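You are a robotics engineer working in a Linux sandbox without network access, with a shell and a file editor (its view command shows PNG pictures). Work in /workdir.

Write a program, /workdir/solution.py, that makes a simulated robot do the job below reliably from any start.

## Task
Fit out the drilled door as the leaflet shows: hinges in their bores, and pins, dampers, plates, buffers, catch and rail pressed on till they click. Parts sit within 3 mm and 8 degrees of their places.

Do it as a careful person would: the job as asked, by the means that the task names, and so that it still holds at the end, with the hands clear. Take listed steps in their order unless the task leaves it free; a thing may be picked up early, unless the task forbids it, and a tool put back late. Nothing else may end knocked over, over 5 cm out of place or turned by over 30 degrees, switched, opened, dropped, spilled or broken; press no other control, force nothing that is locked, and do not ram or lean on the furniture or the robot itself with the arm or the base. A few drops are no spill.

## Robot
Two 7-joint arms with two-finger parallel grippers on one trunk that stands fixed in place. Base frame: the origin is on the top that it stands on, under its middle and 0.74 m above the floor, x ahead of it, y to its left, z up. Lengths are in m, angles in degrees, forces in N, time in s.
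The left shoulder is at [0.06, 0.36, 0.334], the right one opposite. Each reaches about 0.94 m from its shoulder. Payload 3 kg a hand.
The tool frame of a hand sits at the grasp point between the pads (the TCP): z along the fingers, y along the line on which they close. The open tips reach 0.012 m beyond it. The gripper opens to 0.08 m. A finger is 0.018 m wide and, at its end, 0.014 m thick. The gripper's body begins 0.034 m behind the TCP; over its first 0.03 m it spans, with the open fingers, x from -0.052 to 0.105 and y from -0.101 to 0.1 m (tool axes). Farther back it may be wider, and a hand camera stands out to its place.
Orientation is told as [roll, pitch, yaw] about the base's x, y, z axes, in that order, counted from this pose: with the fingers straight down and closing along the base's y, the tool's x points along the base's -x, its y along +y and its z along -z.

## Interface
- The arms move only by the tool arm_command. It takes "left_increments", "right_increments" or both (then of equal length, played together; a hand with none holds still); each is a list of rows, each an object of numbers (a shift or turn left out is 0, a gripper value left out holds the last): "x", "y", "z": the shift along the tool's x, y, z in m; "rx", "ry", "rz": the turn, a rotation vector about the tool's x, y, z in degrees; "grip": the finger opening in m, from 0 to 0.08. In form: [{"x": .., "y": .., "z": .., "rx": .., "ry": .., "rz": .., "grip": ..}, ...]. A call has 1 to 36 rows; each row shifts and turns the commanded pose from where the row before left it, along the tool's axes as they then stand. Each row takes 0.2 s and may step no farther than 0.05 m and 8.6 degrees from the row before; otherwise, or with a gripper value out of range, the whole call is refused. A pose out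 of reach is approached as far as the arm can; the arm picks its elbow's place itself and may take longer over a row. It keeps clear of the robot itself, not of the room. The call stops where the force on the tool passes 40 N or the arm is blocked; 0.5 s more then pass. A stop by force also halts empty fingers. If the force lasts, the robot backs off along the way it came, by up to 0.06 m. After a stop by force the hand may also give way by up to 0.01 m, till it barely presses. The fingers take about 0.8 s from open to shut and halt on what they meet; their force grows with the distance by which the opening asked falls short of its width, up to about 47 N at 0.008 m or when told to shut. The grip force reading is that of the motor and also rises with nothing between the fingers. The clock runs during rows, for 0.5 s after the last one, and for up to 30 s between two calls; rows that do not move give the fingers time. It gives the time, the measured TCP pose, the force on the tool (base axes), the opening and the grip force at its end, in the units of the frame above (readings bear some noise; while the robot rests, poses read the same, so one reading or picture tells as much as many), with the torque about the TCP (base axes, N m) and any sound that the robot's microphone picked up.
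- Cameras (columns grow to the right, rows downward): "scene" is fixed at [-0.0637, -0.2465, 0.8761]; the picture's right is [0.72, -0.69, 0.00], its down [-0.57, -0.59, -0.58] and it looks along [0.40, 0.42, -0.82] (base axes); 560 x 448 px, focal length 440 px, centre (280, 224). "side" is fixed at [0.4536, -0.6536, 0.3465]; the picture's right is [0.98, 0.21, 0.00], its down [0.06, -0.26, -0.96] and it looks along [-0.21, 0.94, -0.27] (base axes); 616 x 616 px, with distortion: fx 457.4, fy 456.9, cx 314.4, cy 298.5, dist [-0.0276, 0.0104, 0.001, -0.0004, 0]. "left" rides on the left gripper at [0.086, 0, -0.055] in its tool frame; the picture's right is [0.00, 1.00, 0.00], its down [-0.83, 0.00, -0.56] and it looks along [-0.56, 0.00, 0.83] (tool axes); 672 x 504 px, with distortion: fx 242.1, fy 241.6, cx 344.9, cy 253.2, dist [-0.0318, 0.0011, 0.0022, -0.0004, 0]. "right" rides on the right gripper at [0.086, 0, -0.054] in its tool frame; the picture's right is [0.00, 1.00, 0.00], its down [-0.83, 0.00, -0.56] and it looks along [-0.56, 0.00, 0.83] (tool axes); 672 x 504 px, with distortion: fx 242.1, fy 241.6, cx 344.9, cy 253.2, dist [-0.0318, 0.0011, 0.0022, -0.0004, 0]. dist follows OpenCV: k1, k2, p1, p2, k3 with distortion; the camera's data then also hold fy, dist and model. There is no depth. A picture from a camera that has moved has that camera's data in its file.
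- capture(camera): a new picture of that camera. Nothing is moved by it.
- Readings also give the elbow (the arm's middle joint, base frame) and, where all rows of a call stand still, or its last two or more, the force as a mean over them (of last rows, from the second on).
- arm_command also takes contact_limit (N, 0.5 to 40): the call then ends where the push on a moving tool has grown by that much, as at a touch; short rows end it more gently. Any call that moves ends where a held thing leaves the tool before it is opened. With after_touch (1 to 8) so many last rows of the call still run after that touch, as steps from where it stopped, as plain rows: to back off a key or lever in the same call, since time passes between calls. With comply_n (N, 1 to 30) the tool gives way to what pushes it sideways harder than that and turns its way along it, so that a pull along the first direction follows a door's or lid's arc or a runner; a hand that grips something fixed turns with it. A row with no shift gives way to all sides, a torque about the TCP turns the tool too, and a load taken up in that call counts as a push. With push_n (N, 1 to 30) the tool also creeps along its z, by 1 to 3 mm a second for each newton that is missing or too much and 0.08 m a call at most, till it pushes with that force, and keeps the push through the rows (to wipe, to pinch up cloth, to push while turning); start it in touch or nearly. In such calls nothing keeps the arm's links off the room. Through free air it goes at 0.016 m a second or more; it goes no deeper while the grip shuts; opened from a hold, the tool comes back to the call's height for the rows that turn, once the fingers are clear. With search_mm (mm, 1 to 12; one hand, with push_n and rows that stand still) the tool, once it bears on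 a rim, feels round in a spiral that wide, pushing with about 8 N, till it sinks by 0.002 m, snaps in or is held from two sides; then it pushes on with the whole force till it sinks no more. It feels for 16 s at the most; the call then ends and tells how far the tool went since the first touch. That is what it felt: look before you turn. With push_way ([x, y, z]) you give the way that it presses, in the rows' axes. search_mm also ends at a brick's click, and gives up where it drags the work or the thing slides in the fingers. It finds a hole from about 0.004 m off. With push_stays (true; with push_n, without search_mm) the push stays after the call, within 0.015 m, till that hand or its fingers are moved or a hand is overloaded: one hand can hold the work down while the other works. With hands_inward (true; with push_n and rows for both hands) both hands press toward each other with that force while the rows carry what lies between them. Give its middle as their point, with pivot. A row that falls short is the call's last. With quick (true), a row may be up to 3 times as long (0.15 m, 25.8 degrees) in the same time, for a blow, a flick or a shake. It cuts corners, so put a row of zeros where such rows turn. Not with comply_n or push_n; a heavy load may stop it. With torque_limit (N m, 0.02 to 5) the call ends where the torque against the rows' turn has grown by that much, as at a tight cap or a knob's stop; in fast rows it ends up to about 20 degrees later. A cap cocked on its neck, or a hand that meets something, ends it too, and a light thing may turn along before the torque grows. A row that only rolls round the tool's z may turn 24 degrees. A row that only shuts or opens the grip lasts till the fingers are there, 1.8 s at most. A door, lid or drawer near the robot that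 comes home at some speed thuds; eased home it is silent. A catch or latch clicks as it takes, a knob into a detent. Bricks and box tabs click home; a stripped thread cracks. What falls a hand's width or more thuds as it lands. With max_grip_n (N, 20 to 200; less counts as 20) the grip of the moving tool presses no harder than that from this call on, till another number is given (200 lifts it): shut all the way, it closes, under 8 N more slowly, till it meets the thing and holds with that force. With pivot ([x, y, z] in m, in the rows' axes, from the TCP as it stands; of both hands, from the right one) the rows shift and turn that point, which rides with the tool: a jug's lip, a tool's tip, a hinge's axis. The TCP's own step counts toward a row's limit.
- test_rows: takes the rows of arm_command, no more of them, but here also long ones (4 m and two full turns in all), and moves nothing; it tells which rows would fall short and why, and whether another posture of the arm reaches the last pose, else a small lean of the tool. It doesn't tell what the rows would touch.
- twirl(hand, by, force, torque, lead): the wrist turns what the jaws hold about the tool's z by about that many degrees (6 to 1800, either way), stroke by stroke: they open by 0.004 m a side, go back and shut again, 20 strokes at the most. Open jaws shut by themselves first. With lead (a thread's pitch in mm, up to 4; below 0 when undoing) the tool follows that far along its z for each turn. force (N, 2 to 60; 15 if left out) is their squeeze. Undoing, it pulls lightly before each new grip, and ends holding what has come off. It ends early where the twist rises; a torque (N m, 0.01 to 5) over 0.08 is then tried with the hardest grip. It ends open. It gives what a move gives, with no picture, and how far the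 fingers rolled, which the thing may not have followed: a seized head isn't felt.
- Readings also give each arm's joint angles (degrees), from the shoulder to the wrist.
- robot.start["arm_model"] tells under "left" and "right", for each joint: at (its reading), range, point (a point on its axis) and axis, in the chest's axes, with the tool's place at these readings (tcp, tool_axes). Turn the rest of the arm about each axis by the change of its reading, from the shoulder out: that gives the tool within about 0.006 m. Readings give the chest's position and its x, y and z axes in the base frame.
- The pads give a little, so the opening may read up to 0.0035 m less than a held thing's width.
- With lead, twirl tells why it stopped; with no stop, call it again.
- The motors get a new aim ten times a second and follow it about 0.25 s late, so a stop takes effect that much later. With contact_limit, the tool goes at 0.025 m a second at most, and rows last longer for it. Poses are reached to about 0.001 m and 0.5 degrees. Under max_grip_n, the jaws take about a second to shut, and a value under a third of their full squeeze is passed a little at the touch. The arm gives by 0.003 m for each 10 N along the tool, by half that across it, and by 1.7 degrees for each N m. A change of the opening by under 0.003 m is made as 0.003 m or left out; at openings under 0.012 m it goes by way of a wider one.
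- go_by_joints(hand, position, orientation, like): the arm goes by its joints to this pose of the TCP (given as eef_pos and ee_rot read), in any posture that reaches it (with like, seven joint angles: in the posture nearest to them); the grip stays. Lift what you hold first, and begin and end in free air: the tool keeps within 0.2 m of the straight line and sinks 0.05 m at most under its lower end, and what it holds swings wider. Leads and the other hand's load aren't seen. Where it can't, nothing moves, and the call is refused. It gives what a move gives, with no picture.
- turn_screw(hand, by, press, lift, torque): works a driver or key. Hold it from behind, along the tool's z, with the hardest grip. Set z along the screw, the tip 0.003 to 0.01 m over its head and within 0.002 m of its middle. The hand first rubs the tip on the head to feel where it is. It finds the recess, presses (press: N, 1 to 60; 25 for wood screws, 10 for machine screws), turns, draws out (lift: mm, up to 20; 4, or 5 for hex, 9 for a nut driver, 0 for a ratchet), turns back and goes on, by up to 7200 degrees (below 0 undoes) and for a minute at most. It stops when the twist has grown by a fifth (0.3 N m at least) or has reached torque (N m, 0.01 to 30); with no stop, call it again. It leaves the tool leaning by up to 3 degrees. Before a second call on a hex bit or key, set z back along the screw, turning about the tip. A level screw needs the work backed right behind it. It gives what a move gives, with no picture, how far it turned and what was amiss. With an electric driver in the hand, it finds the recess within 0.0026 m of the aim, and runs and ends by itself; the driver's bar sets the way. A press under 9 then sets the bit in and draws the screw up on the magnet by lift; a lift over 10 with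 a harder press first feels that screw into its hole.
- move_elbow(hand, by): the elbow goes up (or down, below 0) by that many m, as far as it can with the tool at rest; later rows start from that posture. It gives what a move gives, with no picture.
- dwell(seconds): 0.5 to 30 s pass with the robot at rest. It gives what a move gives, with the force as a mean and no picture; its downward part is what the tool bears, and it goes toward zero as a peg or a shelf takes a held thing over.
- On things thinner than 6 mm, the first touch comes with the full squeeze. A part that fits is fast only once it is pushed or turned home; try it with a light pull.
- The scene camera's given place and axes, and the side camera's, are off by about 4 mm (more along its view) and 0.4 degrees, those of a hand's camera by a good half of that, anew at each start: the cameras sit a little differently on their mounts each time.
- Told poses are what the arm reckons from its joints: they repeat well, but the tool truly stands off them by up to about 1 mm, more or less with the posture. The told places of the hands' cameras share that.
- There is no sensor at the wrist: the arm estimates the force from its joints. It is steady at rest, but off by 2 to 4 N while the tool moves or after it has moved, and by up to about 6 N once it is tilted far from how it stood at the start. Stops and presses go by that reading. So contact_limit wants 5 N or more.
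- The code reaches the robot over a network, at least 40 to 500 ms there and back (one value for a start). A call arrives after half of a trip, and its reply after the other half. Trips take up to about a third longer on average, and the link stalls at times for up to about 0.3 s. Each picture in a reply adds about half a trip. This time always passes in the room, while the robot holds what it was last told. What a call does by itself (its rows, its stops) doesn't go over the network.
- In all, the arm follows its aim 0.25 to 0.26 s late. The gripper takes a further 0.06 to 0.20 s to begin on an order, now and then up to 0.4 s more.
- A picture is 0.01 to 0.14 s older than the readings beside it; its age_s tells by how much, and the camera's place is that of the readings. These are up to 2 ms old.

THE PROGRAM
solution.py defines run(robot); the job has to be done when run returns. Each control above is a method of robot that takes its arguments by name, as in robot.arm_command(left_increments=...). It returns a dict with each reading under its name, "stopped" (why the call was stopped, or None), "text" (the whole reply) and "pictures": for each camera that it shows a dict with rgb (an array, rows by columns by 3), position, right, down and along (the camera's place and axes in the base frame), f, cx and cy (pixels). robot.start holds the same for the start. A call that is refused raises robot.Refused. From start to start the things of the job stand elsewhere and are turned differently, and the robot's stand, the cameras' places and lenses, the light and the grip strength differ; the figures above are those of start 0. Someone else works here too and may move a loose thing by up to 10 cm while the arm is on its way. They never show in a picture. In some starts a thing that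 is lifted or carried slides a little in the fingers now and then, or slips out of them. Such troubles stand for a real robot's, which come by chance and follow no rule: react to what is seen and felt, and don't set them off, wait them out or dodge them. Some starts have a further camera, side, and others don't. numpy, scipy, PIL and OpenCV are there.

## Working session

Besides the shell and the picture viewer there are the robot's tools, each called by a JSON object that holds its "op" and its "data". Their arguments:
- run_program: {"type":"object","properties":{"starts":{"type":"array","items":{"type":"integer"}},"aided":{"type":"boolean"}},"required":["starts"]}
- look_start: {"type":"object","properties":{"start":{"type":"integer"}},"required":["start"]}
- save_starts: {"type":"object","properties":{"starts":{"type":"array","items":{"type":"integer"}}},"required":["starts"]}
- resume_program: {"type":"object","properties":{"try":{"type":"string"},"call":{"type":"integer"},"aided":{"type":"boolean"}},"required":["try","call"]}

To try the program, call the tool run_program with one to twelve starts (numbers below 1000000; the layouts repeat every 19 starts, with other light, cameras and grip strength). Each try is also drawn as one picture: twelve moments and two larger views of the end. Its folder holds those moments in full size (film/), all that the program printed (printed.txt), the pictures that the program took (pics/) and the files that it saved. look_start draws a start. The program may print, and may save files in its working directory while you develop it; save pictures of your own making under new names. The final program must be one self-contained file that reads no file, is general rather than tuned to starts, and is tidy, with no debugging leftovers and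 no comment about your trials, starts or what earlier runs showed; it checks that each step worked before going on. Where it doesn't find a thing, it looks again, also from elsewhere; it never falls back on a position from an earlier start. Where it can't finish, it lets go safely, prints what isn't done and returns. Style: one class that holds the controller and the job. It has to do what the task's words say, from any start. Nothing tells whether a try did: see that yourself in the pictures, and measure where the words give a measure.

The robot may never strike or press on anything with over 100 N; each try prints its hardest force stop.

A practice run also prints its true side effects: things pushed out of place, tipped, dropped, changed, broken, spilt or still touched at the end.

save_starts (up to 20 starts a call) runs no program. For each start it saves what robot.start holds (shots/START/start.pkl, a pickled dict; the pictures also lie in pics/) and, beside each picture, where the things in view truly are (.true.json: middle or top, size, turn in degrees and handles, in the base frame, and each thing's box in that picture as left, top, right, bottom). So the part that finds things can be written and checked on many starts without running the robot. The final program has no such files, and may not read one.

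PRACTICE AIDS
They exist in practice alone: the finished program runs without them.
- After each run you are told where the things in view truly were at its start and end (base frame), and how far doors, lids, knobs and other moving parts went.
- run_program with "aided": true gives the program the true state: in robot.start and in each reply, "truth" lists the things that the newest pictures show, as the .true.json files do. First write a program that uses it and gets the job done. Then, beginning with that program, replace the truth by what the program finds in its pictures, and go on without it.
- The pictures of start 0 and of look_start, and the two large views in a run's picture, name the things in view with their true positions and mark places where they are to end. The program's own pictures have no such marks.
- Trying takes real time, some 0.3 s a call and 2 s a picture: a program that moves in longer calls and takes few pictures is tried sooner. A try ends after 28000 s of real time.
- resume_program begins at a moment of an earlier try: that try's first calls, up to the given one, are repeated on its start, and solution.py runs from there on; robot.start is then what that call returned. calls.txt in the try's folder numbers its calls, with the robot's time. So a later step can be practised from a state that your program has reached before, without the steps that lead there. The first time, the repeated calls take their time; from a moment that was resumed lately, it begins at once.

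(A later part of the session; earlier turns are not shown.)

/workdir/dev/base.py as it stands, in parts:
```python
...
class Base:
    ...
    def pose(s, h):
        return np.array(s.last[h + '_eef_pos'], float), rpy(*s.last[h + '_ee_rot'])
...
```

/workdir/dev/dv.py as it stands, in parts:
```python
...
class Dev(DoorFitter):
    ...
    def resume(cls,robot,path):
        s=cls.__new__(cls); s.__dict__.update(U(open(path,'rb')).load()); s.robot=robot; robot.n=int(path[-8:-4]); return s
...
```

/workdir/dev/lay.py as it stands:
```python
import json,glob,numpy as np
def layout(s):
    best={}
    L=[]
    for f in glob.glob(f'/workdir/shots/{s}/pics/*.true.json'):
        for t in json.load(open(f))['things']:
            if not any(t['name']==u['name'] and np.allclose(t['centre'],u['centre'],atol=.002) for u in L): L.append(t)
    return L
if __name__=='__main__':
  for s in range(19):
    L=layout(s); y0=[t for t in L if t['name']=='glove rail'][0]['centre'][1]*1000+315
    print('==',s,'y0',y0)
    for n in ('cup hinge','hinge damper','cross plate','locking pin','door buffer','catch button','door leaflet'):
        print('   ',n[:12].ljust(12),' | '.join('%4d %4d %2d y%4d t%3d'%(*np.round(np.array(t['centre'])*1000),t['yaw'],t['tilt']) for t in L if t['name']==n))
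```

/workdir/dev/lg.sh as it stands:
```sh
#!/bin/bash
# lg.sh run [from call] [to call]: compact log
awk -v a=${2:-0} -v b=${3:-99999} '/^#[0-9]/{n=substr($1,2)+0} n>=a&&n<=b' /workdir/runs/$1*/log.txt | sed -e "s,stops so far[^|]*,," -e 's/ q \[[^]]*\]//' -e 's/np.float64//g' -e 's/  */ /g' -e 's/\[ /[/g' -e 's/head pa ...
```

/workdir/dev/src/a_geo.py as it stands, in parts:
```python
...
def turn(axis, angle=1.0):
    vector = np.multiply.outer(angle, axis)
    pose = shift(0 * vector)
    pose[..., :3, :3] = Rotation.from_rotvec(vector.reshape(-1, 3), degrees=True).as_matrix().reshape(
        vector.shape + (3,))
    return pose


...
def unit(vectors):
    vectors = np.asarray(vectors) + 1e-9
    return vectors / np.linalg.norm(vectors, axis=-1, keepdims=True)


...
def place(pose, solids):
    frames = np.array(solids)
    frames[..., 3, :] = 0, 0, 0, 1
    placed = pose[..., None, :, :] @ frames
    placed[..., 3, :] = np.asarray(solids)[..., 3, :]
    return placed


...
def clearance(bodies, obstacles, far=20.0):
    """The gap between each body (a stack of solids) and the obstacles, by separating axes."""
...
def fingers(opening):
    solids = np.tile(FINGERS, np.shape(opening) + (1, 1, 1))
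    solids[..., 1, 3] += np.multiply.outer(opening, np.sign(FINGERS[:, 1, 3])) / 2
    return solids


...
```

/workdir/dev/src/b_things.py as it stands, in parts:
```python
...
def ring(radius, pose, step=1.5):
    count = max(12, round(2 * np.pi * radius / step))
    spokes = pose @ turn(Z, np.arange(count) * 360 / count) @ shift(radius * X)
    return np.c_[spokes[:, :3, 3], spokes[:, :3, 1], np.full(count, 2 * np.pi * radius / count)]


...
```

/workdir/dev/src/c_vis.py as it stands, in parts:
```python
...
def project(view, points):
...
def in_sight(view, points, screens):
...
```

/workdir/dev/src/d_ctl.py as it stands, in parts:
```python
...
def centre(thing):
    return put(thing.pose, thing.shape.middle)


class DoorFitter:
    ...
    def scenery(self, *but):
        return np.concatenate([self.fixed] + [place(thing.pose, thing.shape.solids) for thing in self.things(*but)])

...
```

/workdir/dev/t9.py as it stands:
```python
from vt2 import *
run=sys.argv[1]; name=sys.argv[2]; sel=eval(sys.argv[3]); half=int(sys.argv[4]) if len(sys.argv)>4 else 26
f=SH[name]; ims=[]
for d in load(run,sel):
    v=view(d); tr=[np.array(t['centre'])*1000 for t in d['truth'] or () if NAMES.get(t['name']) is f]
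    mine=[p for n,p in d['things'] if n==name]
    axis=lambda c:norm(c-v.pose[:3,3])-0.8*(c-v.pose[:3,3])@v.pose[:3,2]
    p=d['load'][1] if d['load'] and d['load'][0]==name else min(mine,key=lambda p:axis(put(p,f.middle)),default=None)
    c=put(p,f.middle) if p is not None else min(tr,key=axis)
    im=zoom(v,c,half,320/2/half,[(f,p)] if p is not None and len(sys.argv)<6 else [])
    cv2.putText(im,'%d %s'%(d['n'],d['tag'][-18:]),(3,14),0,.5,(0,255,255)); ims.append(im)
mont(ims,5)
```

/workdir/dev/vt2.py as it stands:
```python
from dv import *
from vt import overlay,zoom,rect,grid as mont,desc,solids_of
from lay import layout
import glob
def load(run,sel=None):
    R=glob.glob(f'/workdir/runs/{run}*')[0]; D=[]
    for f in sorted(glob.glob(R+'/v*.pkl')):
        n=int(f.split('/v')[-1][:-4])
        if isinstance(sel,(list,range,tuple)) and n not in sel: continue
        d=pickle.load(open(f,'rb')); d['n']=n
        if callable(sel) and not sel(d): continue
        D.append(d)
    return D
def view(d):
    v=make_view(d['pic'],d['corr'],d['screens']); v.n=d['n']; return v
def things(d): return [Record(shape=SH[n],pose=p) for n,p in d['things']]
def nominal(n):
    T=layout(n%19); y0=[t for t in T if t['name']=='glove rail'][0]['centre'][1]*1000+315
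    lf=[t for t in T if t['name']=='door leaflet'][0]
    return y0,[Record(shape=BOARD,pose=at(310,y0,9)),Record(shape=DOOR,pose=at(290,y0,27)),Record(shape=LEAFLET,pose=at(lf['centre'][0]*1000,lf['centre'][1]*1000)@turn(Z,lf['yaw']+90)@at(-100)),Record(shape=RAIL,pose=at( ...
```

```bash
cd /workdir/dev; ./lg.sh 020_start22 150 163 | grep -v "^ view" | cut -c1-230; python3 t9.py 020_start22 pin "[39,40,41,42,50]" 45
```

```text
#150 t281 R [0 0 0] x1 [0.0] -> [312.7 -430.4 114.7] [-5.2 32.7 -28.8] F [0.9 1.3 2. ] gap 0.0 
#151 t283 R J err [0.3 -0.2 -0.3] dq 1 -> [308.9 -450.3 191.5] [-11.3 18.9 -67.9] F [2.2 1.2 0.9] gap 0.0 
#152 t285 R J err [-0.2 -0.3 -0.6] dq 4 -> [351.4 -428.9 264.7] [9.5 8.9 -86.9] F [2.1 1.3 1.3] gap 0.0 
#153 t287 R J err [0.1 0.4 0. ] dq 3 -> [473.1 -409.8 322.1] [45.7 20.7 -90.1] F [0.8 2.9 0.8] gap 0.0 
#154 t289 R J err [-0.3 0.1 -0.9] dq 1 -> [443.8 -430. 213.6] [28.9 31.3 -133.3] F [2.5 2.9 2.9] gap 0.0 
#155 t290 R J err [-0.4 -0.2 0.2] dq 0 -> [235.1 -386.2 108.1] [9.3 -13.5 -167.9] F [0.2 -0.7 1.3] gap 0.0 
#156 t292 R [2.1 -18.2 37.3] x3 -> [226.1 -375.3 68.6] [8.8 -14.1 -167.9] F [0.8 -0.7 1.7] gap 0.0 
 refit pin [0.8 0.4 -0.6] [0. 0. 0.7] 66.87 108.73
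#158 t293 R [0.4 0.2 21.2] x2 -> [221.5 -380.1 48.3] [9. -13.7 -167. ] F [-0.7 -0.4 0.8] gap 0.0 
#159 t294 R [0.9 -0.2 -0.2] x1 -> [222.7 -379.8 48.8] [9.4 -13.3 -167.1] F [-0.6 0.1 0.5] gap 0.0 
#160 t296 R [-0.3 -0.4 19.6] x10 {cl: 6} -> [219.9 -383.1 33.5] [9. -13.7 -167.5] F [1. -0.2 1.8] gap 0.0 row 10 (right hand): TOUCH
 reached [0.5 0.4 1.3] [0.2 -0. 0.3]
#161 t301 R [66.8 17.3 -12.2] x18 {cl: 15} -> [289.5 -383.4 32.2] [9. -13.7 -167.5] F [0.7 -0.7 3.7] gap 0.0 
#162 t302 R [-0. 0. -35.] x5 -> [296.9 -376.2 66. ] [9. -13.6 -167.5] F [1.8 -0.2 2.1] gap 0.0 
 CHECKPOINT 162
#163 t304 R [-11.5 7.5 -47. ] x4 -> [296.7 -376.5 106. ] [9.1 -13.7 -167.3] F [1.5 -0.6 3.1] gap 0.0 right hand out of reach, approached as far as the arm can: row 4 (row 4: joint 5, 6 at it
```

View /workdir/pics/a.png

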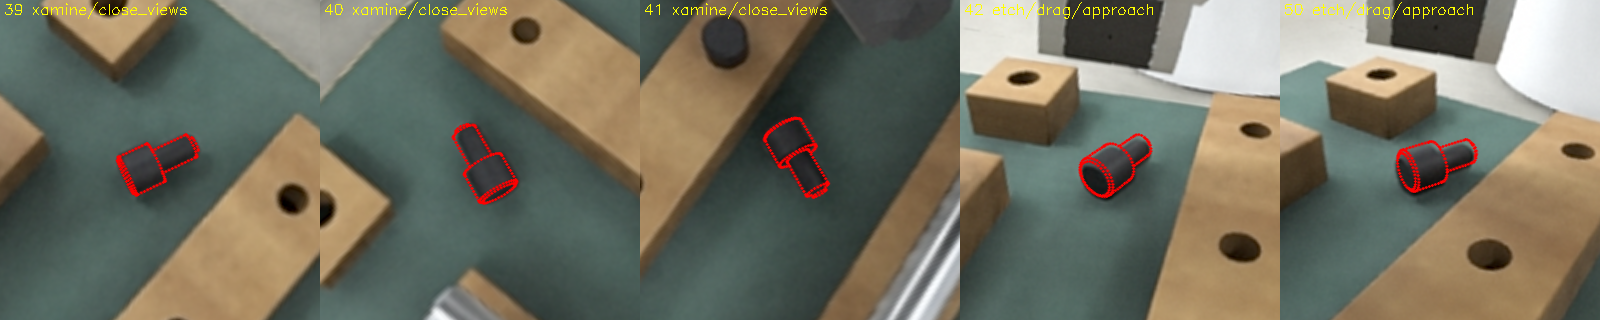

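```bash
cd /workdir/dev; cat dv.py | head -120; cat pk.py | head -30
```

```text
"""dev subclass: logging and recording"""
from devkit import *
from d_ctl import *
import inspect as insp
NAMES={'cup hinge':HINGE,'hinge damper':DAMPER,'cross plate':PLATE,'locking pin':PIN,'door buffer':BUFFER,'catch button':CATCH,'glove rail':RAIL}
SH={f.name:f for f in SMALL_PARTS+(RAIL,BOARD,DOOR,LEAFLET)}
class Dev(DoorFitter):
    k=0; save=True
    def log(s,*a,dump=None):
        s.robot.log('   ',*[round(float(x),2) if isinstance(x,np.floating) else x for x in a])
        if dump and s.save: pickle.dump(dump,open('d%03d.pkl'%s.k,'wb'))
    def capture(s,arm):
        r=s.robot.capture(camera=arm.name); s.k+=1
        own=s.body(arm); own=own[norm(own[:,:3,3]-put(arm.pose,CAMERA[:3,3]),axis=1)>50]
        scr=np.concatenate([own,s.body(s.other(arm))])
        tag='/'.join(f.function for f in insp.stack(0)[5:0:-1] if f.function not in('run','<listcomp>','observe','<module>','_run_code','_run_module_as_main','fill','advance'))
        pic=dict(r['pictures'][arm.name])
        if s.save:
            pickle.dump(dict(pic=pic,screens=scr,arm=arm.name,tag=tag,T=arm.pose,q=arm.joints,opening=arm.opening,truth=r.get('truth'),corr=arm.correction,
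             things=[(t.shape.name,t.pose) for t in s.things()],load=arm.load and (arm.load.shape.name,arm.load.pose)),open('v%03d.pkl'%s.k,'wb'))
        s.robot.log('    view',s.k,tag)
        return make_view(pic,arm.correction,scr)
    def compare(s,part):
        T=[t for t in s.robot.truth or () if NAMES.get(t['name']) is part.shape]
        if T:
            t=min(T,key=lambda t:norm(np.array(t['centre'])*1000-centre(part)))
            s.log('TRUTH',part.shape.name,np.array(t['centre'])*1000,'yaw',t['yaw'],'tilt',t['tilt'],'mine-true',centre(part)-np.array(t['centre'])*1000,'my tilt %.0f yaw %.0f'%(180-tilt(part.pose),np.degrees(np.arctan2(part.pose[1,0],part.pose[0,0]))-90))

    def checkpoint(s):
        if not s.save: return
        d={k:v for k,v in vars(s).items() if k!='robot'}
        with open('ck%04d.pkl'%s.robot.n,'wb') as f: P(f).dump(d)
        s.robot.log('    CHECKPOINT',s.robot.n)
    @classmethod
    def resume(cls,robot,path):
        s=cls.__new__(cls); s.__dict__.update(U(open(path,'rb')).load()); s.robot=robot; robot.n=int(path[-8:-4]); return s
class P(pickle.Pickler):
    def persistent_id(s,o): return o.name if isinstance(o,Record) and hasattr(o,'edges') else None
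class U(pickle.Unpickler):
    def persistent_load(s,n): return SH[n]
from pt import *
for n in range(19):
    c=setup(n); out=[]
    for si in (10,11):
        seat=c.seats[si]; p=[p for p in c.parts if p.shape is BUFFER][0]
        for q1 in (-45,-85):
            for a in c.arms: a.parked[0]=q1
            out.append('/'.join('%4.1f'%c.fitting_costs(a,p,seat).min() for a in c.arms))
    print(n,c.door.pose[:2,3],out)
```

```bash
cd /workdir/dev; cat pt.py; cat > g1.py <<'E'
from dv import *
class R:
    n=0;truth=None
    def log(s,*a): print(*a)
c=Dev.resume(R(),'/workdir/runs/020_start22/ck0135.pkl'); c.save=False
p=min([p for p in c.parts if p.shape is PIN],key=lambda p:centre(p)[0]); print(centre(p))
T=at(219.9,-383.1,33.5)@turn(Z,-167.5)@turn(Y,-13.7)@turn(X,9)@DOWN
h=place(T,fingers(0))
print('pin',clearance(h,place(p.pose,PIN.solids)),'rest',clearance(h,c.scenery(p)), 'palm',[clearance(s[None],c.scenery(p)).round(1) for s in place(T,PALM)])
print(put(T,[[x,y,12] for x in(9,-9) for y in (14.5,-14.5)]).round(1))
E
python3 g1.py
```

```text
"""offline planner test on true layouts"""
from vt2 import *
from fake import Fake
def truepose(t,rng):
    f=NAMES[t['name']]; c=np.array(t['centre'])*1000
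    if t['tilt']<5: T=turn(Z,t['yaw']+90)
    elif t['tilt']>170: T=turn(X,180)
    elif f.shaft: T=turn(Z,t['yaw'])@turn(Y,90)
    elif t['tilt']>80:
        down={'hinge':[1,0,.035],'damper':[Y,X,-Y][rng.integers(3)] if c[2]%9>1.5 and c[2]%9<2.5 else X,'plate':X}[f.name]
        T=np.eye(4); T[:3,:3]=Rotation.align_vectors([-Z],[down])[0].as_matrix(); T=turn(Z,t['yaw'])@T
    else: T=turn(X,t['tilt']*(-1 if c[1]>400 else 1))@turn(Z,t['yaw']+90)
    return shift(c)@T@shift(-f.middle)
def setup(n):
    fk=Fake(n); c=Dev(Spy(fk)); c.save=False; fk.c.arms=c.arms; fk.arm={a.name:a for a in c.arms}; c.log=lambda *a,**k:0
    y0,W=nominal(n); c.board,c.door,c.leaflet=W[:3]; c.add_part(RAIL,W[3].pose,0); rng=np.random.default_rng(n)
    for t in layout(n):
        if t['name'] in NAMES and t['name']!='glove rail': c.add_part(NAMES[t['name']],truepose(t,rng),50)
    c.unknown=ceiling(88)
    return c
if __name__=='__main__':
  for n in map(int,sys.argv[1:]):
    c=setup(n); print('==',n)
    for st in [c.seats]:
        for seat in st:
            L=[p for p in c.parts if p.shape is seat.shape and not p.seat]
            if not L: continue
            p=L[0]; t0=time.time(); out=[]; c.log=lambda *a,**k:out.append(a)
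            try: pl=c.plan(p,seat); r='%s %s %.1f tilt %.0f w%.1f'%(pl.arm.name,'MPFD'[pl.use],pl.cost,tilt(p.pose@pl.grasp['pose']),pl.grasp['width'])
            except Setback as e: r=str(e)
            print('%-7s %s t%3.0f  %-32s %.0fs '%(p.shape.name,centre(p).round(),180-tilt(p.pose),r,time.time()-t0),' '.join('%s%s%.0f'%x for x in out[0][2]),flush=True)
            p.seat=seat; seat.part=p; p.pose=c.target(seat)
[ 206.9 -380.    15.1]
pin 0.6280966516683932 rest 4.854721128404531 palm [np.float64(1.1), np.float64(20.0), np.float64(10.8), np.float64(20.0), np.float64(20.0), np.float64(20.0)]
[[ 229.7 -397.5   22.1]
 [ 222.5 -369.8   17.6]
 [ 212.7 -401.3   26.3]
 [ 205.4 -373.6   21.9]]
```

```bash
cd /workdir/runs; grep -c "drag/approach" 0*/log.txt | grep -v ":0"; for f in 020*/log.txt 018*/log.txt 017*/log.txt; do grep "plans" $f | sed "s/('\([lr]\)', '\([A-Z]\)', \([0-9.]*\))/\1\2\3/g" | python3 -c "
import sys,re
out=[]
for l in sys.stdin:
    m=re.findall(r'([lr][A-Z])([0-9.]+)',l)
    if not m: out.append(l.split()[1]+':none'); continue
    b=min(m,key=lambda x:float(x[1]))
    if b[0][1] in 'MD' : out.append(l.split()[1]+':'+b[0]+b[1])
print('$f'[:11],' '.join(out[:8]))"; done
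```

```text
014_start4/log.txt:6
018_start14/log.txt:2
020_start22/log.txt:23
020_start23/log.txt:5
020_start22 pin:rD27.2 pin:rD27.1 pin:rD27.8 pin:rD27.5 pin:rD27.0 pin:rD27.0 pin:rD27.2 pin:rD27.3
020_start23 pin:lM21.9 pin:lD25.2 pin:lD24.8 pin:lD24.3 pin:lD24.8 pin:lD24.4 pin:lM27.4 pin:lM21.5
020_start24 pin:rM19.0 pin:lM21.5 pin:lM21.3 pin:lM22.1 pin:lM18.7 buffer:lM19.0
020_start25 pin:lM21.3 pin:lM21.2 pin:rM19.9 buffer:lM18.3 buffer:rM21.0
020_start26 pin:rM21.7 pin:lM22.2 pin:lM23.0 buffer:rM20.5 buffer:lM22.1
020_start27 pin:rM21.2 pin:lM21.4 pin:lM21.8 pin:lM21.7 buffer:lM19.1 buffer:rM23.1
020_start28 pin:lM21.2 pin:lM21.6 pin:rM21.6 pin:rM21.7 pin:lM24.2 buffer:lM20.7
020_start29 pin:lM20.6 pin:lM23.0 pin:lM23.0
020_start30 pin:lM20.8 pin:lM26.7 damper:lM18.5 buffer:lM20.3 buffer:rM19.1
020_start31 pin:lM22.4 pin:lM20.6 pin:lM21.1 pin:rM21.3 buffer:lM22.6
020_start32 pin:rM24.2 pin:rM21.2 pin:lM18.6 buffer:lM20.1 buffer:rM20.3
020_start37 pin:lM22.0 pin:lM24.6 pin:lM20.6 buffer:lM19.9
018_start14 pin:lM25.6 pin:lD22.8 pin:rD23.0 pin:rM25.4 pin:lM20.6 pin:lM22.5 buffer:rM20.6
018_start15 pin:lM21.8 pin:lM19.5 pin:lM21.4 damper:lM24.9 buffer:rM20.5 buffer:rM21.7
018_start17 pin:lM22.7 pin:lM20.2 pin:lM19.6 pin:lM21.4 plate:lM22.9 buffer:rM21.7
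018_start2/ pin:lM25.7 pin:lM22.2 pin:lM18.5 buffer:rM20.3
017_start0/ pin:lM21.9 pin:lM22.3 pin:lM21.0 buffer:lM21.8
017_start16 pin:lM21.0 pin:lM21.3 buffer:rM24.9 catch:rM25.1
```

```bash
cd /workdir/dev; for r in 020_start23 018_start14 014_start4; do echo == $r; grep -B4 -A9 "drag/approach" ../runs/$r/log.txt | grep "TRUTH\|reached\|cl\|contact_limit\|plans" | sed -e 's/ q \[[^]]*\]//' -e 's/  */ /g' | cut -c1-170;  grep "TRUTH pin" ../runs/$r/log.txt | head -12 | cut -c1-70; done
```

```text
== 020_start23
 plans pin [('l', 'D', 25.2), ('l', 'D', 25.7), ('l', 'D', 26.4), ('l', 'D', 27.6), ('l', 'D', 26.5), ('r', 'D', 27.5), ('r', 'D', 28.0), ('r', 'D', 28.6), ('r', 'D', 29.
#271 t531 w766 L [-0.1 0.1 18.7] x10 {'contact_limit': 6} -> [ 143.6 -239.8 23.9] [ 9.6 -17.5 -164.3] F [-1. 0.6 0.1] gap 0.0 stopped in row 10 (left hand): TOUCH
 reached [-0.2 0.4 -0.6] [0. 0. 0.]
#272 t535 w770 L [ -4.6 -69.3 -8.7] x18 {'contact_limit': 15} -> [ 119.1 -172.5 22.7] [ 9.7 -17.5 -164.3] F [-0.2 -0.9 -3.3] gap 0.0 
#302 t596 w844 L [-0.3 -0.1 19.1] x10 {'contact_limit': 6} -> [ 142.9 -236.5 23.9] [ 10.1 -18.4 -160.7] F [-0.2 -0.7 -2.5] gap 0.0 stopped in row 10 (left hand): TOUCH
 reached [-0.5 1. -1.2] [-0.2 0. -0.1]
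#303 t600 w849 L [ 11.2 -67.6 -14.2] x18 {'contact_limit': 15} -> [ 130.3 -165.8 21.7] [ 10.1 -18.4 -160.7] F [-0.3 -1.5 -4.7] gap 0.0 
#332 t655 w915 L [-0.3 0.2 18.7] x10 {'contact_limit': 6} -> [ 146.8 -239.3 24.4] [ 11.9 -18.4 -165.8] F [-1.5 0.1 -1.4] gap 0.0 stopped in row 9 (left hand): TOUCH
 reached [ 0.6 0.5 -1.1] [-0.3 -0.1 0.4]
#333 t659 w919 L [ -6.2 -68.9 -10.8] x18 {'contact_limit': 15} -> [ 123.5 -173.9 22.8] [ 11.9 -18.4 -165.8] F [ 0.7 0.2 -3. ] gap 0.0 
#359 t710 w983 L [ 0.1 0.2 18.2] x10 {'contact_limit': 6} -> [ 139.4 -235.8 25.6] [ 5.9 -18.1 -159.1] F [-0.5 0.6 -2.3] gap 0.0 stopped in row 8 (left hand): TOUCH
 reached [ 0.7 0.4 -2.3] [ 0. -0. -0.1]
#360 t714 w987 L [ 1.5 -69.7 -6.1] x18 {'contact_limit': 15} -> [ 114.7 -169.5 23.1] [ 6. -18.1 -159.1] F [-0.3 -0.5 -3.8] gap 0.0 
 plans pin [('l', 'D', 24.6), ('l', 'D', 24.4), ('l', 'D', 25.7), ('l', 'D', 26.2), ('l', 'D', 25.9), ('r', 'D', 27.0), ('r', 'D', 27.7), ('r', 'D', 27.9), ('r', 'D', 29.
#387 t763 w1049 L [-0.3 0.3 18.9] x10 {'contact_limit': 6} -> [ 140.6 -235.9 24.9] [ 8.8 -20. -159.4] F [ 1.7 -1.2 -1.3] gap 0.0 stopped in row 10 (left hand): TOUCH
 reached [ 0.2 0.4 -1. ] [-0.2 -0. 0. ]
#388 t767 w1053 L [ 12.6 -67.5 -13.5] x18 {'contact_limit': 15} -> [ 127.6 -166.1 22.4] [ 8.8 -20. -159.4] F [-1. -2.2 -1.7] gap 0.0 
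    TRUTH pin [ 320. -241.   15.] yaw 101.0 tilt 90 mine-true [0.2 1.2
    TRUTH pin [316.  40.  33.] yaw -71.0 tilt 77 mine-true [-0.4  0.7 
    TRUTH pin [367. 186. 103.] yaw -111.0 tilt 4 mine-true [-0.5  1.  
    TRUTH pin [370. 174.  54.] yaw -111.0 tilt 3 mine-true [-0.2  1.1 
    TRUTH pin [372. 174.  29.] yaw -112.0 tilt 1 mine-true [-0.7  1.  
    TRUTH pin [ 241. -195.   24.] yaw -90.0 tilt 0 mine-true [-0.6 -0.
    TRUTH pin [383. 115. 101.] yaw 30.0 tilt 0 mine-true [-0.1  0.2  0
    TRUTH pin [372. 128.  53.] yaw 30.0 tilt 1 mine-true [-0.8 -0.6  0
    TRUTH pin [372. 126.  28.] yaw 31.0 tilt 1 mine-true [-0.9 -0.2 -0
    TRUTH pin [ 136. -248.    6.] yaw 93.0 tilt 90 mine-true [-1.   0.
    TRUTH pin [ 135. -246.    6.] yaw 100.0 tilt 90 mine-true [-0.9 -0
    TRUTH pin [ 134. -243.    6.] yaw 106.0 tilt 90 mine-true [-1.1  0
== 018_start14
#296 t500 w733 L [ 0. -0.1 18.6] x10 {'contact_limit': 6} -> [ 272.7 -175.7 34. ] [ 5.9 -10. -103.1] F [0.1 0.6 1.6] gap 0.0 stopped in row 10 (left hand): TOUCH
 reached [-0.4 0.3 -0.1] [-0.2 -0.2 0.2]
#297 t502 w739 L [-13.2 -21.2 1.7] x7 {'contact_limit': 15} -> [ 248.6 -184.3 35.3] [ 5.8 -9.8 -103. ] F [-1.2 0.8 6.5] gap 0.0 
 plans pin [('l', 'D', 23.1), ('l', 'D', 23.6), ('l', 'D', 24.1), ('l', 'D', 24.6), ('l', 'D', 25.1), ('r', 'D', 23.0), ('r', 'D', 23.5), ('r', 'D', 24.0), ('r', 'D', 24.
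#329 t566 w826 R [-0.5 -0. 19.1] x10 {'contact_limit': 6} -> [ 327.2 -172.8 34.4] [11.2 8.4 87.2] F [ 1.2 -0.9 0.1] gap 0.0 stopped in row 10 (right hand): TOUCH
 reached [-0.2 -0.5 0.1] [ 0.2 -0.1 -0. ]
#330 t568 w830 R [ 7.1 -23.9 -2.1] x7 {'contact_limit': 15} -> [ 350.2 -180.7 33.1] [11.3 8.5 87.3] F [ 0.5 -1.1 -0.6] gap 0.0 
    TRUTH pin [ 240. -184.   15.] yaw 126.0 tilt 90 mine-true [1.4 1.6
    TRUTH pin [317.  94.  33.] yaw -102.0 tilt 90 mine-true [ 0.5 -0. 
    TRUTH pin [372. 224. 101.] yaw -86.0 tilt 1 mine-true [-0.4  0.5  
    TRUTH pin [371. 223.  53.] yaw -86.0 tilt 2 mine-true [-0.   0.9  
    TRUTH pin [372. 224.  28.] yaw -87.0 tilt 0 mine-true [-0.1 -0.3 -
    TRUTH pin [ 273. -174.   15.] yaw -9.0 tilt 90 mine-true [1.6 0.8 
    TRUTH pin [ 330. -170.   15.] yaw 93.0 tilt 90 mine-true [ 0.8 -0.
    TRUTH pin [ 302. -174.   15.] yaw 150.0 tilt 90 mine-true [1.5 1.4
    TRUTH pin [314.  97.  33.] yaw 172.0 tilt 90 mine-true [ 0.2 -0.8 
    TRUTH pin [359. 164. 103.] yaw 74.0 tilt 1 mine-true [ 0.4 -1.  -2
    TRUTH pin [371. 176.  56.] yaw 74.0 tilt 1 mine-true [-0.  -0.8 -2
    TRUTH pin [372. 175.  29.] yaw 73.0 tilt 3 mine-true [ 1.   1.8 -1
== 014_start4
#158 t360 w536 L [-1.1 0.2 18.9] x10 {'contact_limit': 6} -> [ 142.2 -241.5 25. ] [ 2.6 -17.9 -135.8] F [-1.4 -0.3 1.9] gap 0.0 stopped in row 10 (left hand): TOUCH
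 reached [-0.5 1.1 -1.1] [0.3 0. 0. ]
#159 t365 w541 L [ 27.8 -63.4 -10.3] x18 {'contact_limit': 15} -> [ 117.9 -175.8 23.7] [ 2.7 -17.9 -135.8] F [ 0. -1.6 -0.2] gap 0.0 
 plans pin [('l', 'D', 24.0), ('l', 'D', 24.8), ('l', 'D', 25.2), ('l', 'D', 25.6), ('l', 'D', 26.0), ('r', 'D', 26.9), ('r', 'D', 27.4), ('r', 'D', 27.5), ('r', 'D', 28.
#193 t443 w655 L [-0.1 -0.5 19.1] x10 {'contact_limit': 6} -> [ 144.9 -243.4 25.4] [ 2.9 -18.4 -136.3] F [-0.2 -1.6 2.6] gap 0.0 stopped in row 10 (left hand): TOUCH
 reached [-0. -0.2 -0.7] [-0. 0.1 -0.1]
#194 t447 w661 L [ 27.2 -63.6 -10.7] x18 {'contact_limit': 15} -> [ 121.6 -178.7 24. ] [ 3. -18.4 -136.3] F [-0.7 -2.9 1.4] gap 0.0 
#222 t516 w760 L [ 0.2 0.2 19. ] x10 {'contact_limit': 6} -> [ 145.6 -243.5 25.2] [ 4.4 -18.3 -161.4] F [-0.9 -1.2 2.2] gap 0.0 stopped in row 10 (left hand): TOUCH
 reached [-0.3 0.6 -0.4] [-0. 0. 0.2]
#223 t520 w765 L [ -1.2 -69.9 -3.4] x18 {'contact_limit': 15} -> [ 120.3 -177.6 23.6] [ 4.4 -18.3 -161. ] F [-1.1 -2.8 1. ] gap 0.0 
#252 t592 w872 L [-0.3 0. 19.1] x10 {'contact_limit': 6} -> [ 137.1 -239. 25.8] [ 2.4 -20.7 -139.9] F [-0.6 -0.1 2.3] gap 0.0 stopped in row 10 (left hand): TOUCH
 reached [-0.7 0.5 -0.7] [-0.4 0.2 -0. ]
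#253 t597 w877 L [ 23. -65.4 -9.8] x18 {'contact_limit': 15} -> [ 113.5 -173. 23. ] [ 2.3 -20.7 -139.9] F [-0.1 -1. 2.3] gap 0.0 
#598 t1282 w2056 L [ 0.2 -0.3 19.7] x10 {'contact_limit': 6} -> [ 141.3 -238.1 25. ] [ 1.9 -19. -138.5] F [-1.3 -0.7 2.6] gap 0.0 stops so far: 2, the hardest at 43 N | s
 reached [ 0.1 0.3 -1.3] [-0.1 0.4 0.1]
#599 t1287 w2061 L [ 35.1 -59.3 -12.5] x18 {'contact_limit': 15} -> [ 127.6 -169.1 23.9] [ 1.9 -19. -138.5] F [ 0. -0.5 1.4] gap 0.0 stops so far: 2, the hardest at 43 N
#630 t1357 w2162 L [-0.1 0.8 18.8] x10 {'contact_limit': 6} -> [ 142.4 -237. 24.6] [ 7.4 -17.8 -153.2] F [-1.5 -1. 2.9] gap 0.0 stops so far: 2, the hardest at 43 N | sto
 reached [-0.2 0.7 -0.9] [0.1 0. 0. ]
#631 t1361 w2167 L [ 19.7 -65.8 -13.3] x18 {'contact_limit': 15} -> [ 130.1 -167.1 21.5] [ 7.5 -17.8 -153.1] F [ 0. -1.8 1.6] gap 0.0 stops so far: 2, the hardest at 43 N
    TRUTH pin [ 136. -248.    6.] yaw 93.0 tilt 90 mine-true [ 1.9 -0.
    TRUTH pin [ 135. -247.    6.] yaw 99.0 tilt 90 mine-true [ 2.5 -0.
    TRUTH pin [ 135. -247.    6.] yaw 99.0 tilt 90 mine-true [ 2.5 -0.
    TRUTH pin [ 134. -247.    6.] yaw 99.0 tilt 90 mine-true [ 2.6 -0.
    TRUTH pin [ 132. -244.    6.] yaw 111.0 tilt 90 mine-true [ 1.8 -0
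    TRUTH pin [ 241. -195.   24.] yaw -90.0 tilt 0 mine-true [ 1.7 -1.
    TRUTH pin [374. 174.  53.] yaw -165.0 tilt 0 mine-true [ 0.5 -0.8 
    TRUTH pin [371. 174.  28.] yaw -164.0 tilt 1 mine-true [ 1.  -0.5 
    TRUTH pin [ 320. -241.   15.] yaw 101.0 tilt 90 mine-true [-1.8 -0
    TRUTH pin [ 257. -228.   15.] yaw 153.0 tilt 90 mine-true [ 2.1 -0
    TRUTH pin [319.  42.  33.] yaw 86.0 tilt 90 mine-true [ 0.8 -0.8  
    TRUTH pin [371. 125.  53.] yaw 65.0 tilt 3 mine-true [ 0.6 -1.   1
```

```bash
cd /workdir/dev; cat vt2.py | head -60; cat base.py | head -40
```

```text
from dv import *
from vt import overlay,zoom,rect,grid as mont,desc,solids_of
from lay import layout
import glob
def load(run,sel=None):
    R=glob.glob(f'/workdir/runs/{run}*')[0]; D=[]
    for f in sorted(glob.glob(R+'/v*.pkl')):
        n=int(f.split('/v')[-1][:-4])
        if isinstance(sel,(list,range,tuple)) and n not in sel: continue
        d=pickle.load(open(f,'rb')); d['n']=n
        if callable(sel) and not sel(d): continue
        D.append(d)
    return D
def view(d):
    v=make_view(d['pic'],d['corr'],d['screens']); v.n=d['n']; return v
def things(d): return [Record(shape=SH[n],pose=p) for n,p in d['things']]
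def nominal(n):
    T=layout(n%19); y0=[t for t in T if t['name']=='glove rail'][0]['centre'][1]*1000+315
    lf=[t for t in T if t['name']=='door leaflet'][0]
    return y0,[Record(shape=BOARD,pose=at(310,y0,9)),Record(shape=DOOR,pose=at(290,y0,27)),Record(shape=LEAFLET,pose=at(lf['centre'][0]*1000,lf['centre'][1]*1000)@turn(Z,lf['yaw']+90)@at(-100)),Record(shape=RAIL,pose=at(310,y0-315,14)@turn(Z,90))]
import numpy as np, cv2, pickle, os, time
from scipy.spatial.transform import Rotation as Rot
R0 = np.diag([-1.0, 1.0, -1.0])
def rpy(r=0, p=0, y=0):
    return Rot.from_euler('xyz', [r, p, y], degrees=True).as_matrix() @ R0
class Base:
    def __init__(s, robot):
        s.robot = robot; s.last = robot.start; s.n = 0; s.t0 = time.time()
        s.cmd = {h: s.pose(h) for h in ('left', 'right')}
    def pose(s, h):
        return np.array(s.last[h + '_eef_pos'], float), rpy(*s.last[h + '_ee_rot'])
    def rows(s, p0, Ra, p1, Rb, step=0.04, turn=8.0):
        rv = Rot.from_matrix(Ra.T @ Rb).as_rotvec()
        n = max(1, int(np.ceil(max(np.linalg.norm(p1 - p0) / step, np.degrees(np.linalg.norm(rv)) / turn))))
        out = []; R = Ra
        for i in range(n):
            d = R.T @ (p1 - p0) / n; w = np.degrees(rv) / n
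            out.append(dict(x=d[0], y=d[1], z=d[2], rx=w[0], ry=w[1], rz=w[2]))
            R = R @ Rot.from_rotvec(rv / n).as_matrix()
        return [{k: float(v) for k, v in r.items()} for r in out]
    def move(s, h, p, R=None, grip=None, step=0.04, **kw):
        p0, Ra = s.pose(h)
        R = Ra if R is None else R
        rows = s.rows(p0, Ra, np.array(p, float), R, step)
        if grip is not None: rows[0]['grip'] = grip
        for i in range(0, len(rows), 36):
            s.last = s.robot.arm_command(**{h + '_increments': rows[i:i + 36]}, **kw)
        q, Q = s.pose(h)
        print('move', h, np.round(p, 4), 'err', np.round((q - p) * 1000, 1), np.round(Rot.from_matrix(Q @ R.T).as_rotvec(degrees=True), 2), s.last['stopped'], s.last[h + '_contact_force'], s.last[h + '_joint angles'], 't', s.last['time'], 'wall', round(time.time()-s.t0,1))
        return s.last
    def snap(s, cam, name):
        r = s.robot.capture(camera=cam)
        p = r['pictures'][cam]
        pickle.dump(dict(pic=p, truth=r.get('truth'), pose={h: s.pose(h) for h in ('left','right')}, read={k: v for k, v in s.last.items() if k not in ('pictures', 'truth')}), open(name + '.pkl', 'wb'))
        return p

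    def up(s, h, z=0.34):
        p, R = s.pose(h); s.move(h, [p[0], p[1], z], R)
    def view(s, h, target, yaw, z, off, name, pitch=0):
        R = Rot.from_euler('z', yaw, degrees=True).as_matrix() @ rpy(0, pitch, 0)
```

```bash
cd /workdir/dev; cat > g2.py <<'E'
from vt2 import *
C=[]
for run in ('020_start22','020_start23'):
  for d in load(run,range(1,140)):
    v=view(d); c=np.array([100,-360,40.])
    pts=c+np.array([[x,y,z] for x in(-30,60) for y in(-100,0,100) for z in(-40,60)])
    s=in_sight(v,pts,()).mean()
    if s>0.8 and d['arm']: C.append((norm(v.pose[:3,3]-c),run,d))
C.sort(key=lambda c:c[0]); print([(round(a),r[-2:],d['n'],d['arm']) for a,r,d in C][:40])
ims=[];eyes=[]
for a,r,d in C:
    v=view(d); e=unit(v.pose[:3,3]-[60,-360,0])
    if any(e@f>0.96 for f in eyes): continue
    eyes.append(e); im=np.ascontiguousarray(d['pic']['rgb'])
    for rad,z,col in((98,0,(255,0,0)),(98,150,(255,0,0)),(72,0,(0,255,0)),(72,60,(0,255,0)),(56,140,(0,0,255))):
        for u,w in project(v,ring(rad,at(60,-360,z),5)[:,:3]): cv2.circle(im,(int(u),int(w)),1,col,-1)
    cv2.putText(im,'%s %d'%(r,d['n']),(3,14),0,.5,(0,255,255)); ims.append(im)
    if len(ims)==6: break
mont(ims,3)
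E
python3 g2.py
```

```text
[(233, '22', 65, 'right'), (246, '23', 63, 'left'), (254, '23', 103, 'left'), (256, '23', 94, 'left'), (266, '23', 62, 'left'), (267, '23', 79, 'left'), (268, '23', 95, 'left'), (269, '23', 78, 'left'), (270, '23', 77, 'left'), (271, '23', 102, 'left'), (276, '22', 70, 'right'), (276, '23', 61, 'left'), (283, '22', 45, 'right'), (285, '23', 97, 'left'), (286, '22', 60, 'right'), (288, '23', 76, 'left'), (288, '23', 100, 'left'), (289, '23', 56, 'left'), (290, '23', 86, 'left'), (290, '23', 87, 'left'), (304, '22', 102, 'right'), (308, '23', 116, 'left'), (309, '23', 73, 'left'), (310, '22', 69, 'right'), (315, '23', 75, 'left'), (318, '22', 109, 'right'), (325, '22', 133, 'right'), (330, '23', 90, 'left'), (336, '22', 84, 'right'), (347, '23', 82, 'left'), (351, '23', 89, 'left'), (354, '23', 98, 'left'), (367, '22', 125, 'right'), (369, '23', 65, 'left'), (373, '23', 66, 'left'), (375, '23', 91, 'left'), (385, '22', 110, 'right'), (385, '23', 74, 'left'), (386, '22', 126, 'right'), (387, '22', 117, 'right')]
```

View /workdir/pics/a.png

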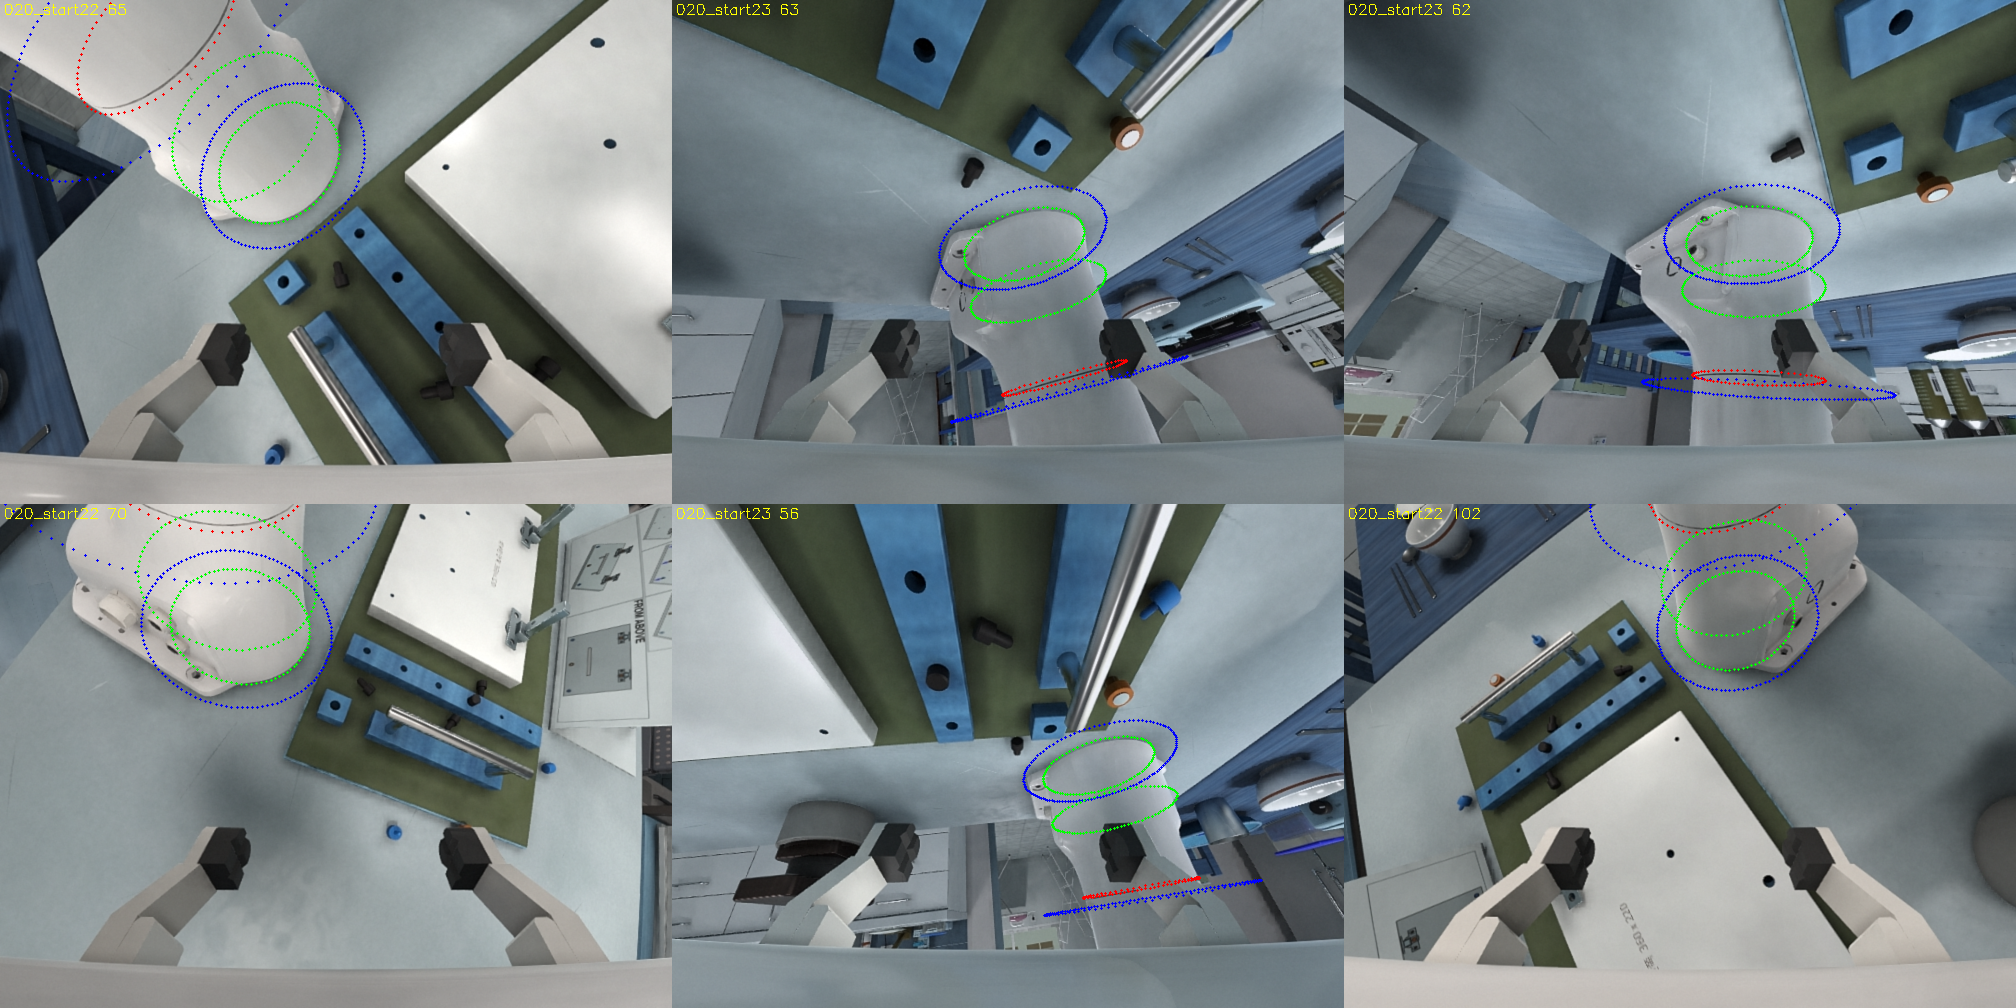

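```bash
cd /workdir; grep -h -o "[a-z ]*itself[a-z ,]*" runs/0*/log.txt | sort | uniq -c | sort -rn | head; grep -h -o "(row [0-9]*: [^)]*)" runs/0*/log.txt | sed 's/row [0-9]*//; s/[0-9]\+/N/g' | sort | uniq -c | sort -rn | head; grep -h "REFUSED" runs/020*/log.txt | cut -c1-400 | sed 's/[-0-9.]\+/N/g' | sort | uniq -c | sort -rn | head -5
```

```text
     23 (: joint N, N at its end (N is at the shoulder)
     10 (: the arm would meet the other arm; short by N.N m and N.N degrees)
      5 (: the arm would meet the robot's body; short by N.N m and N.N degrees)
     32 #N go_by_joints REFUSED it found no way there; nothing moved {'hand': 'left', 'position': [N, N, N], 'orientation': [N, N, N], 'like': [N, N, N, N, N, N, N]}
     12 #N go_by_joints REFUSED it found no way there; nothing moved {'hand': 'right', 'position': [N, N, N], 'orientation': [N, N, N], 'like': [N, N, N, N, N, N, N]}
```

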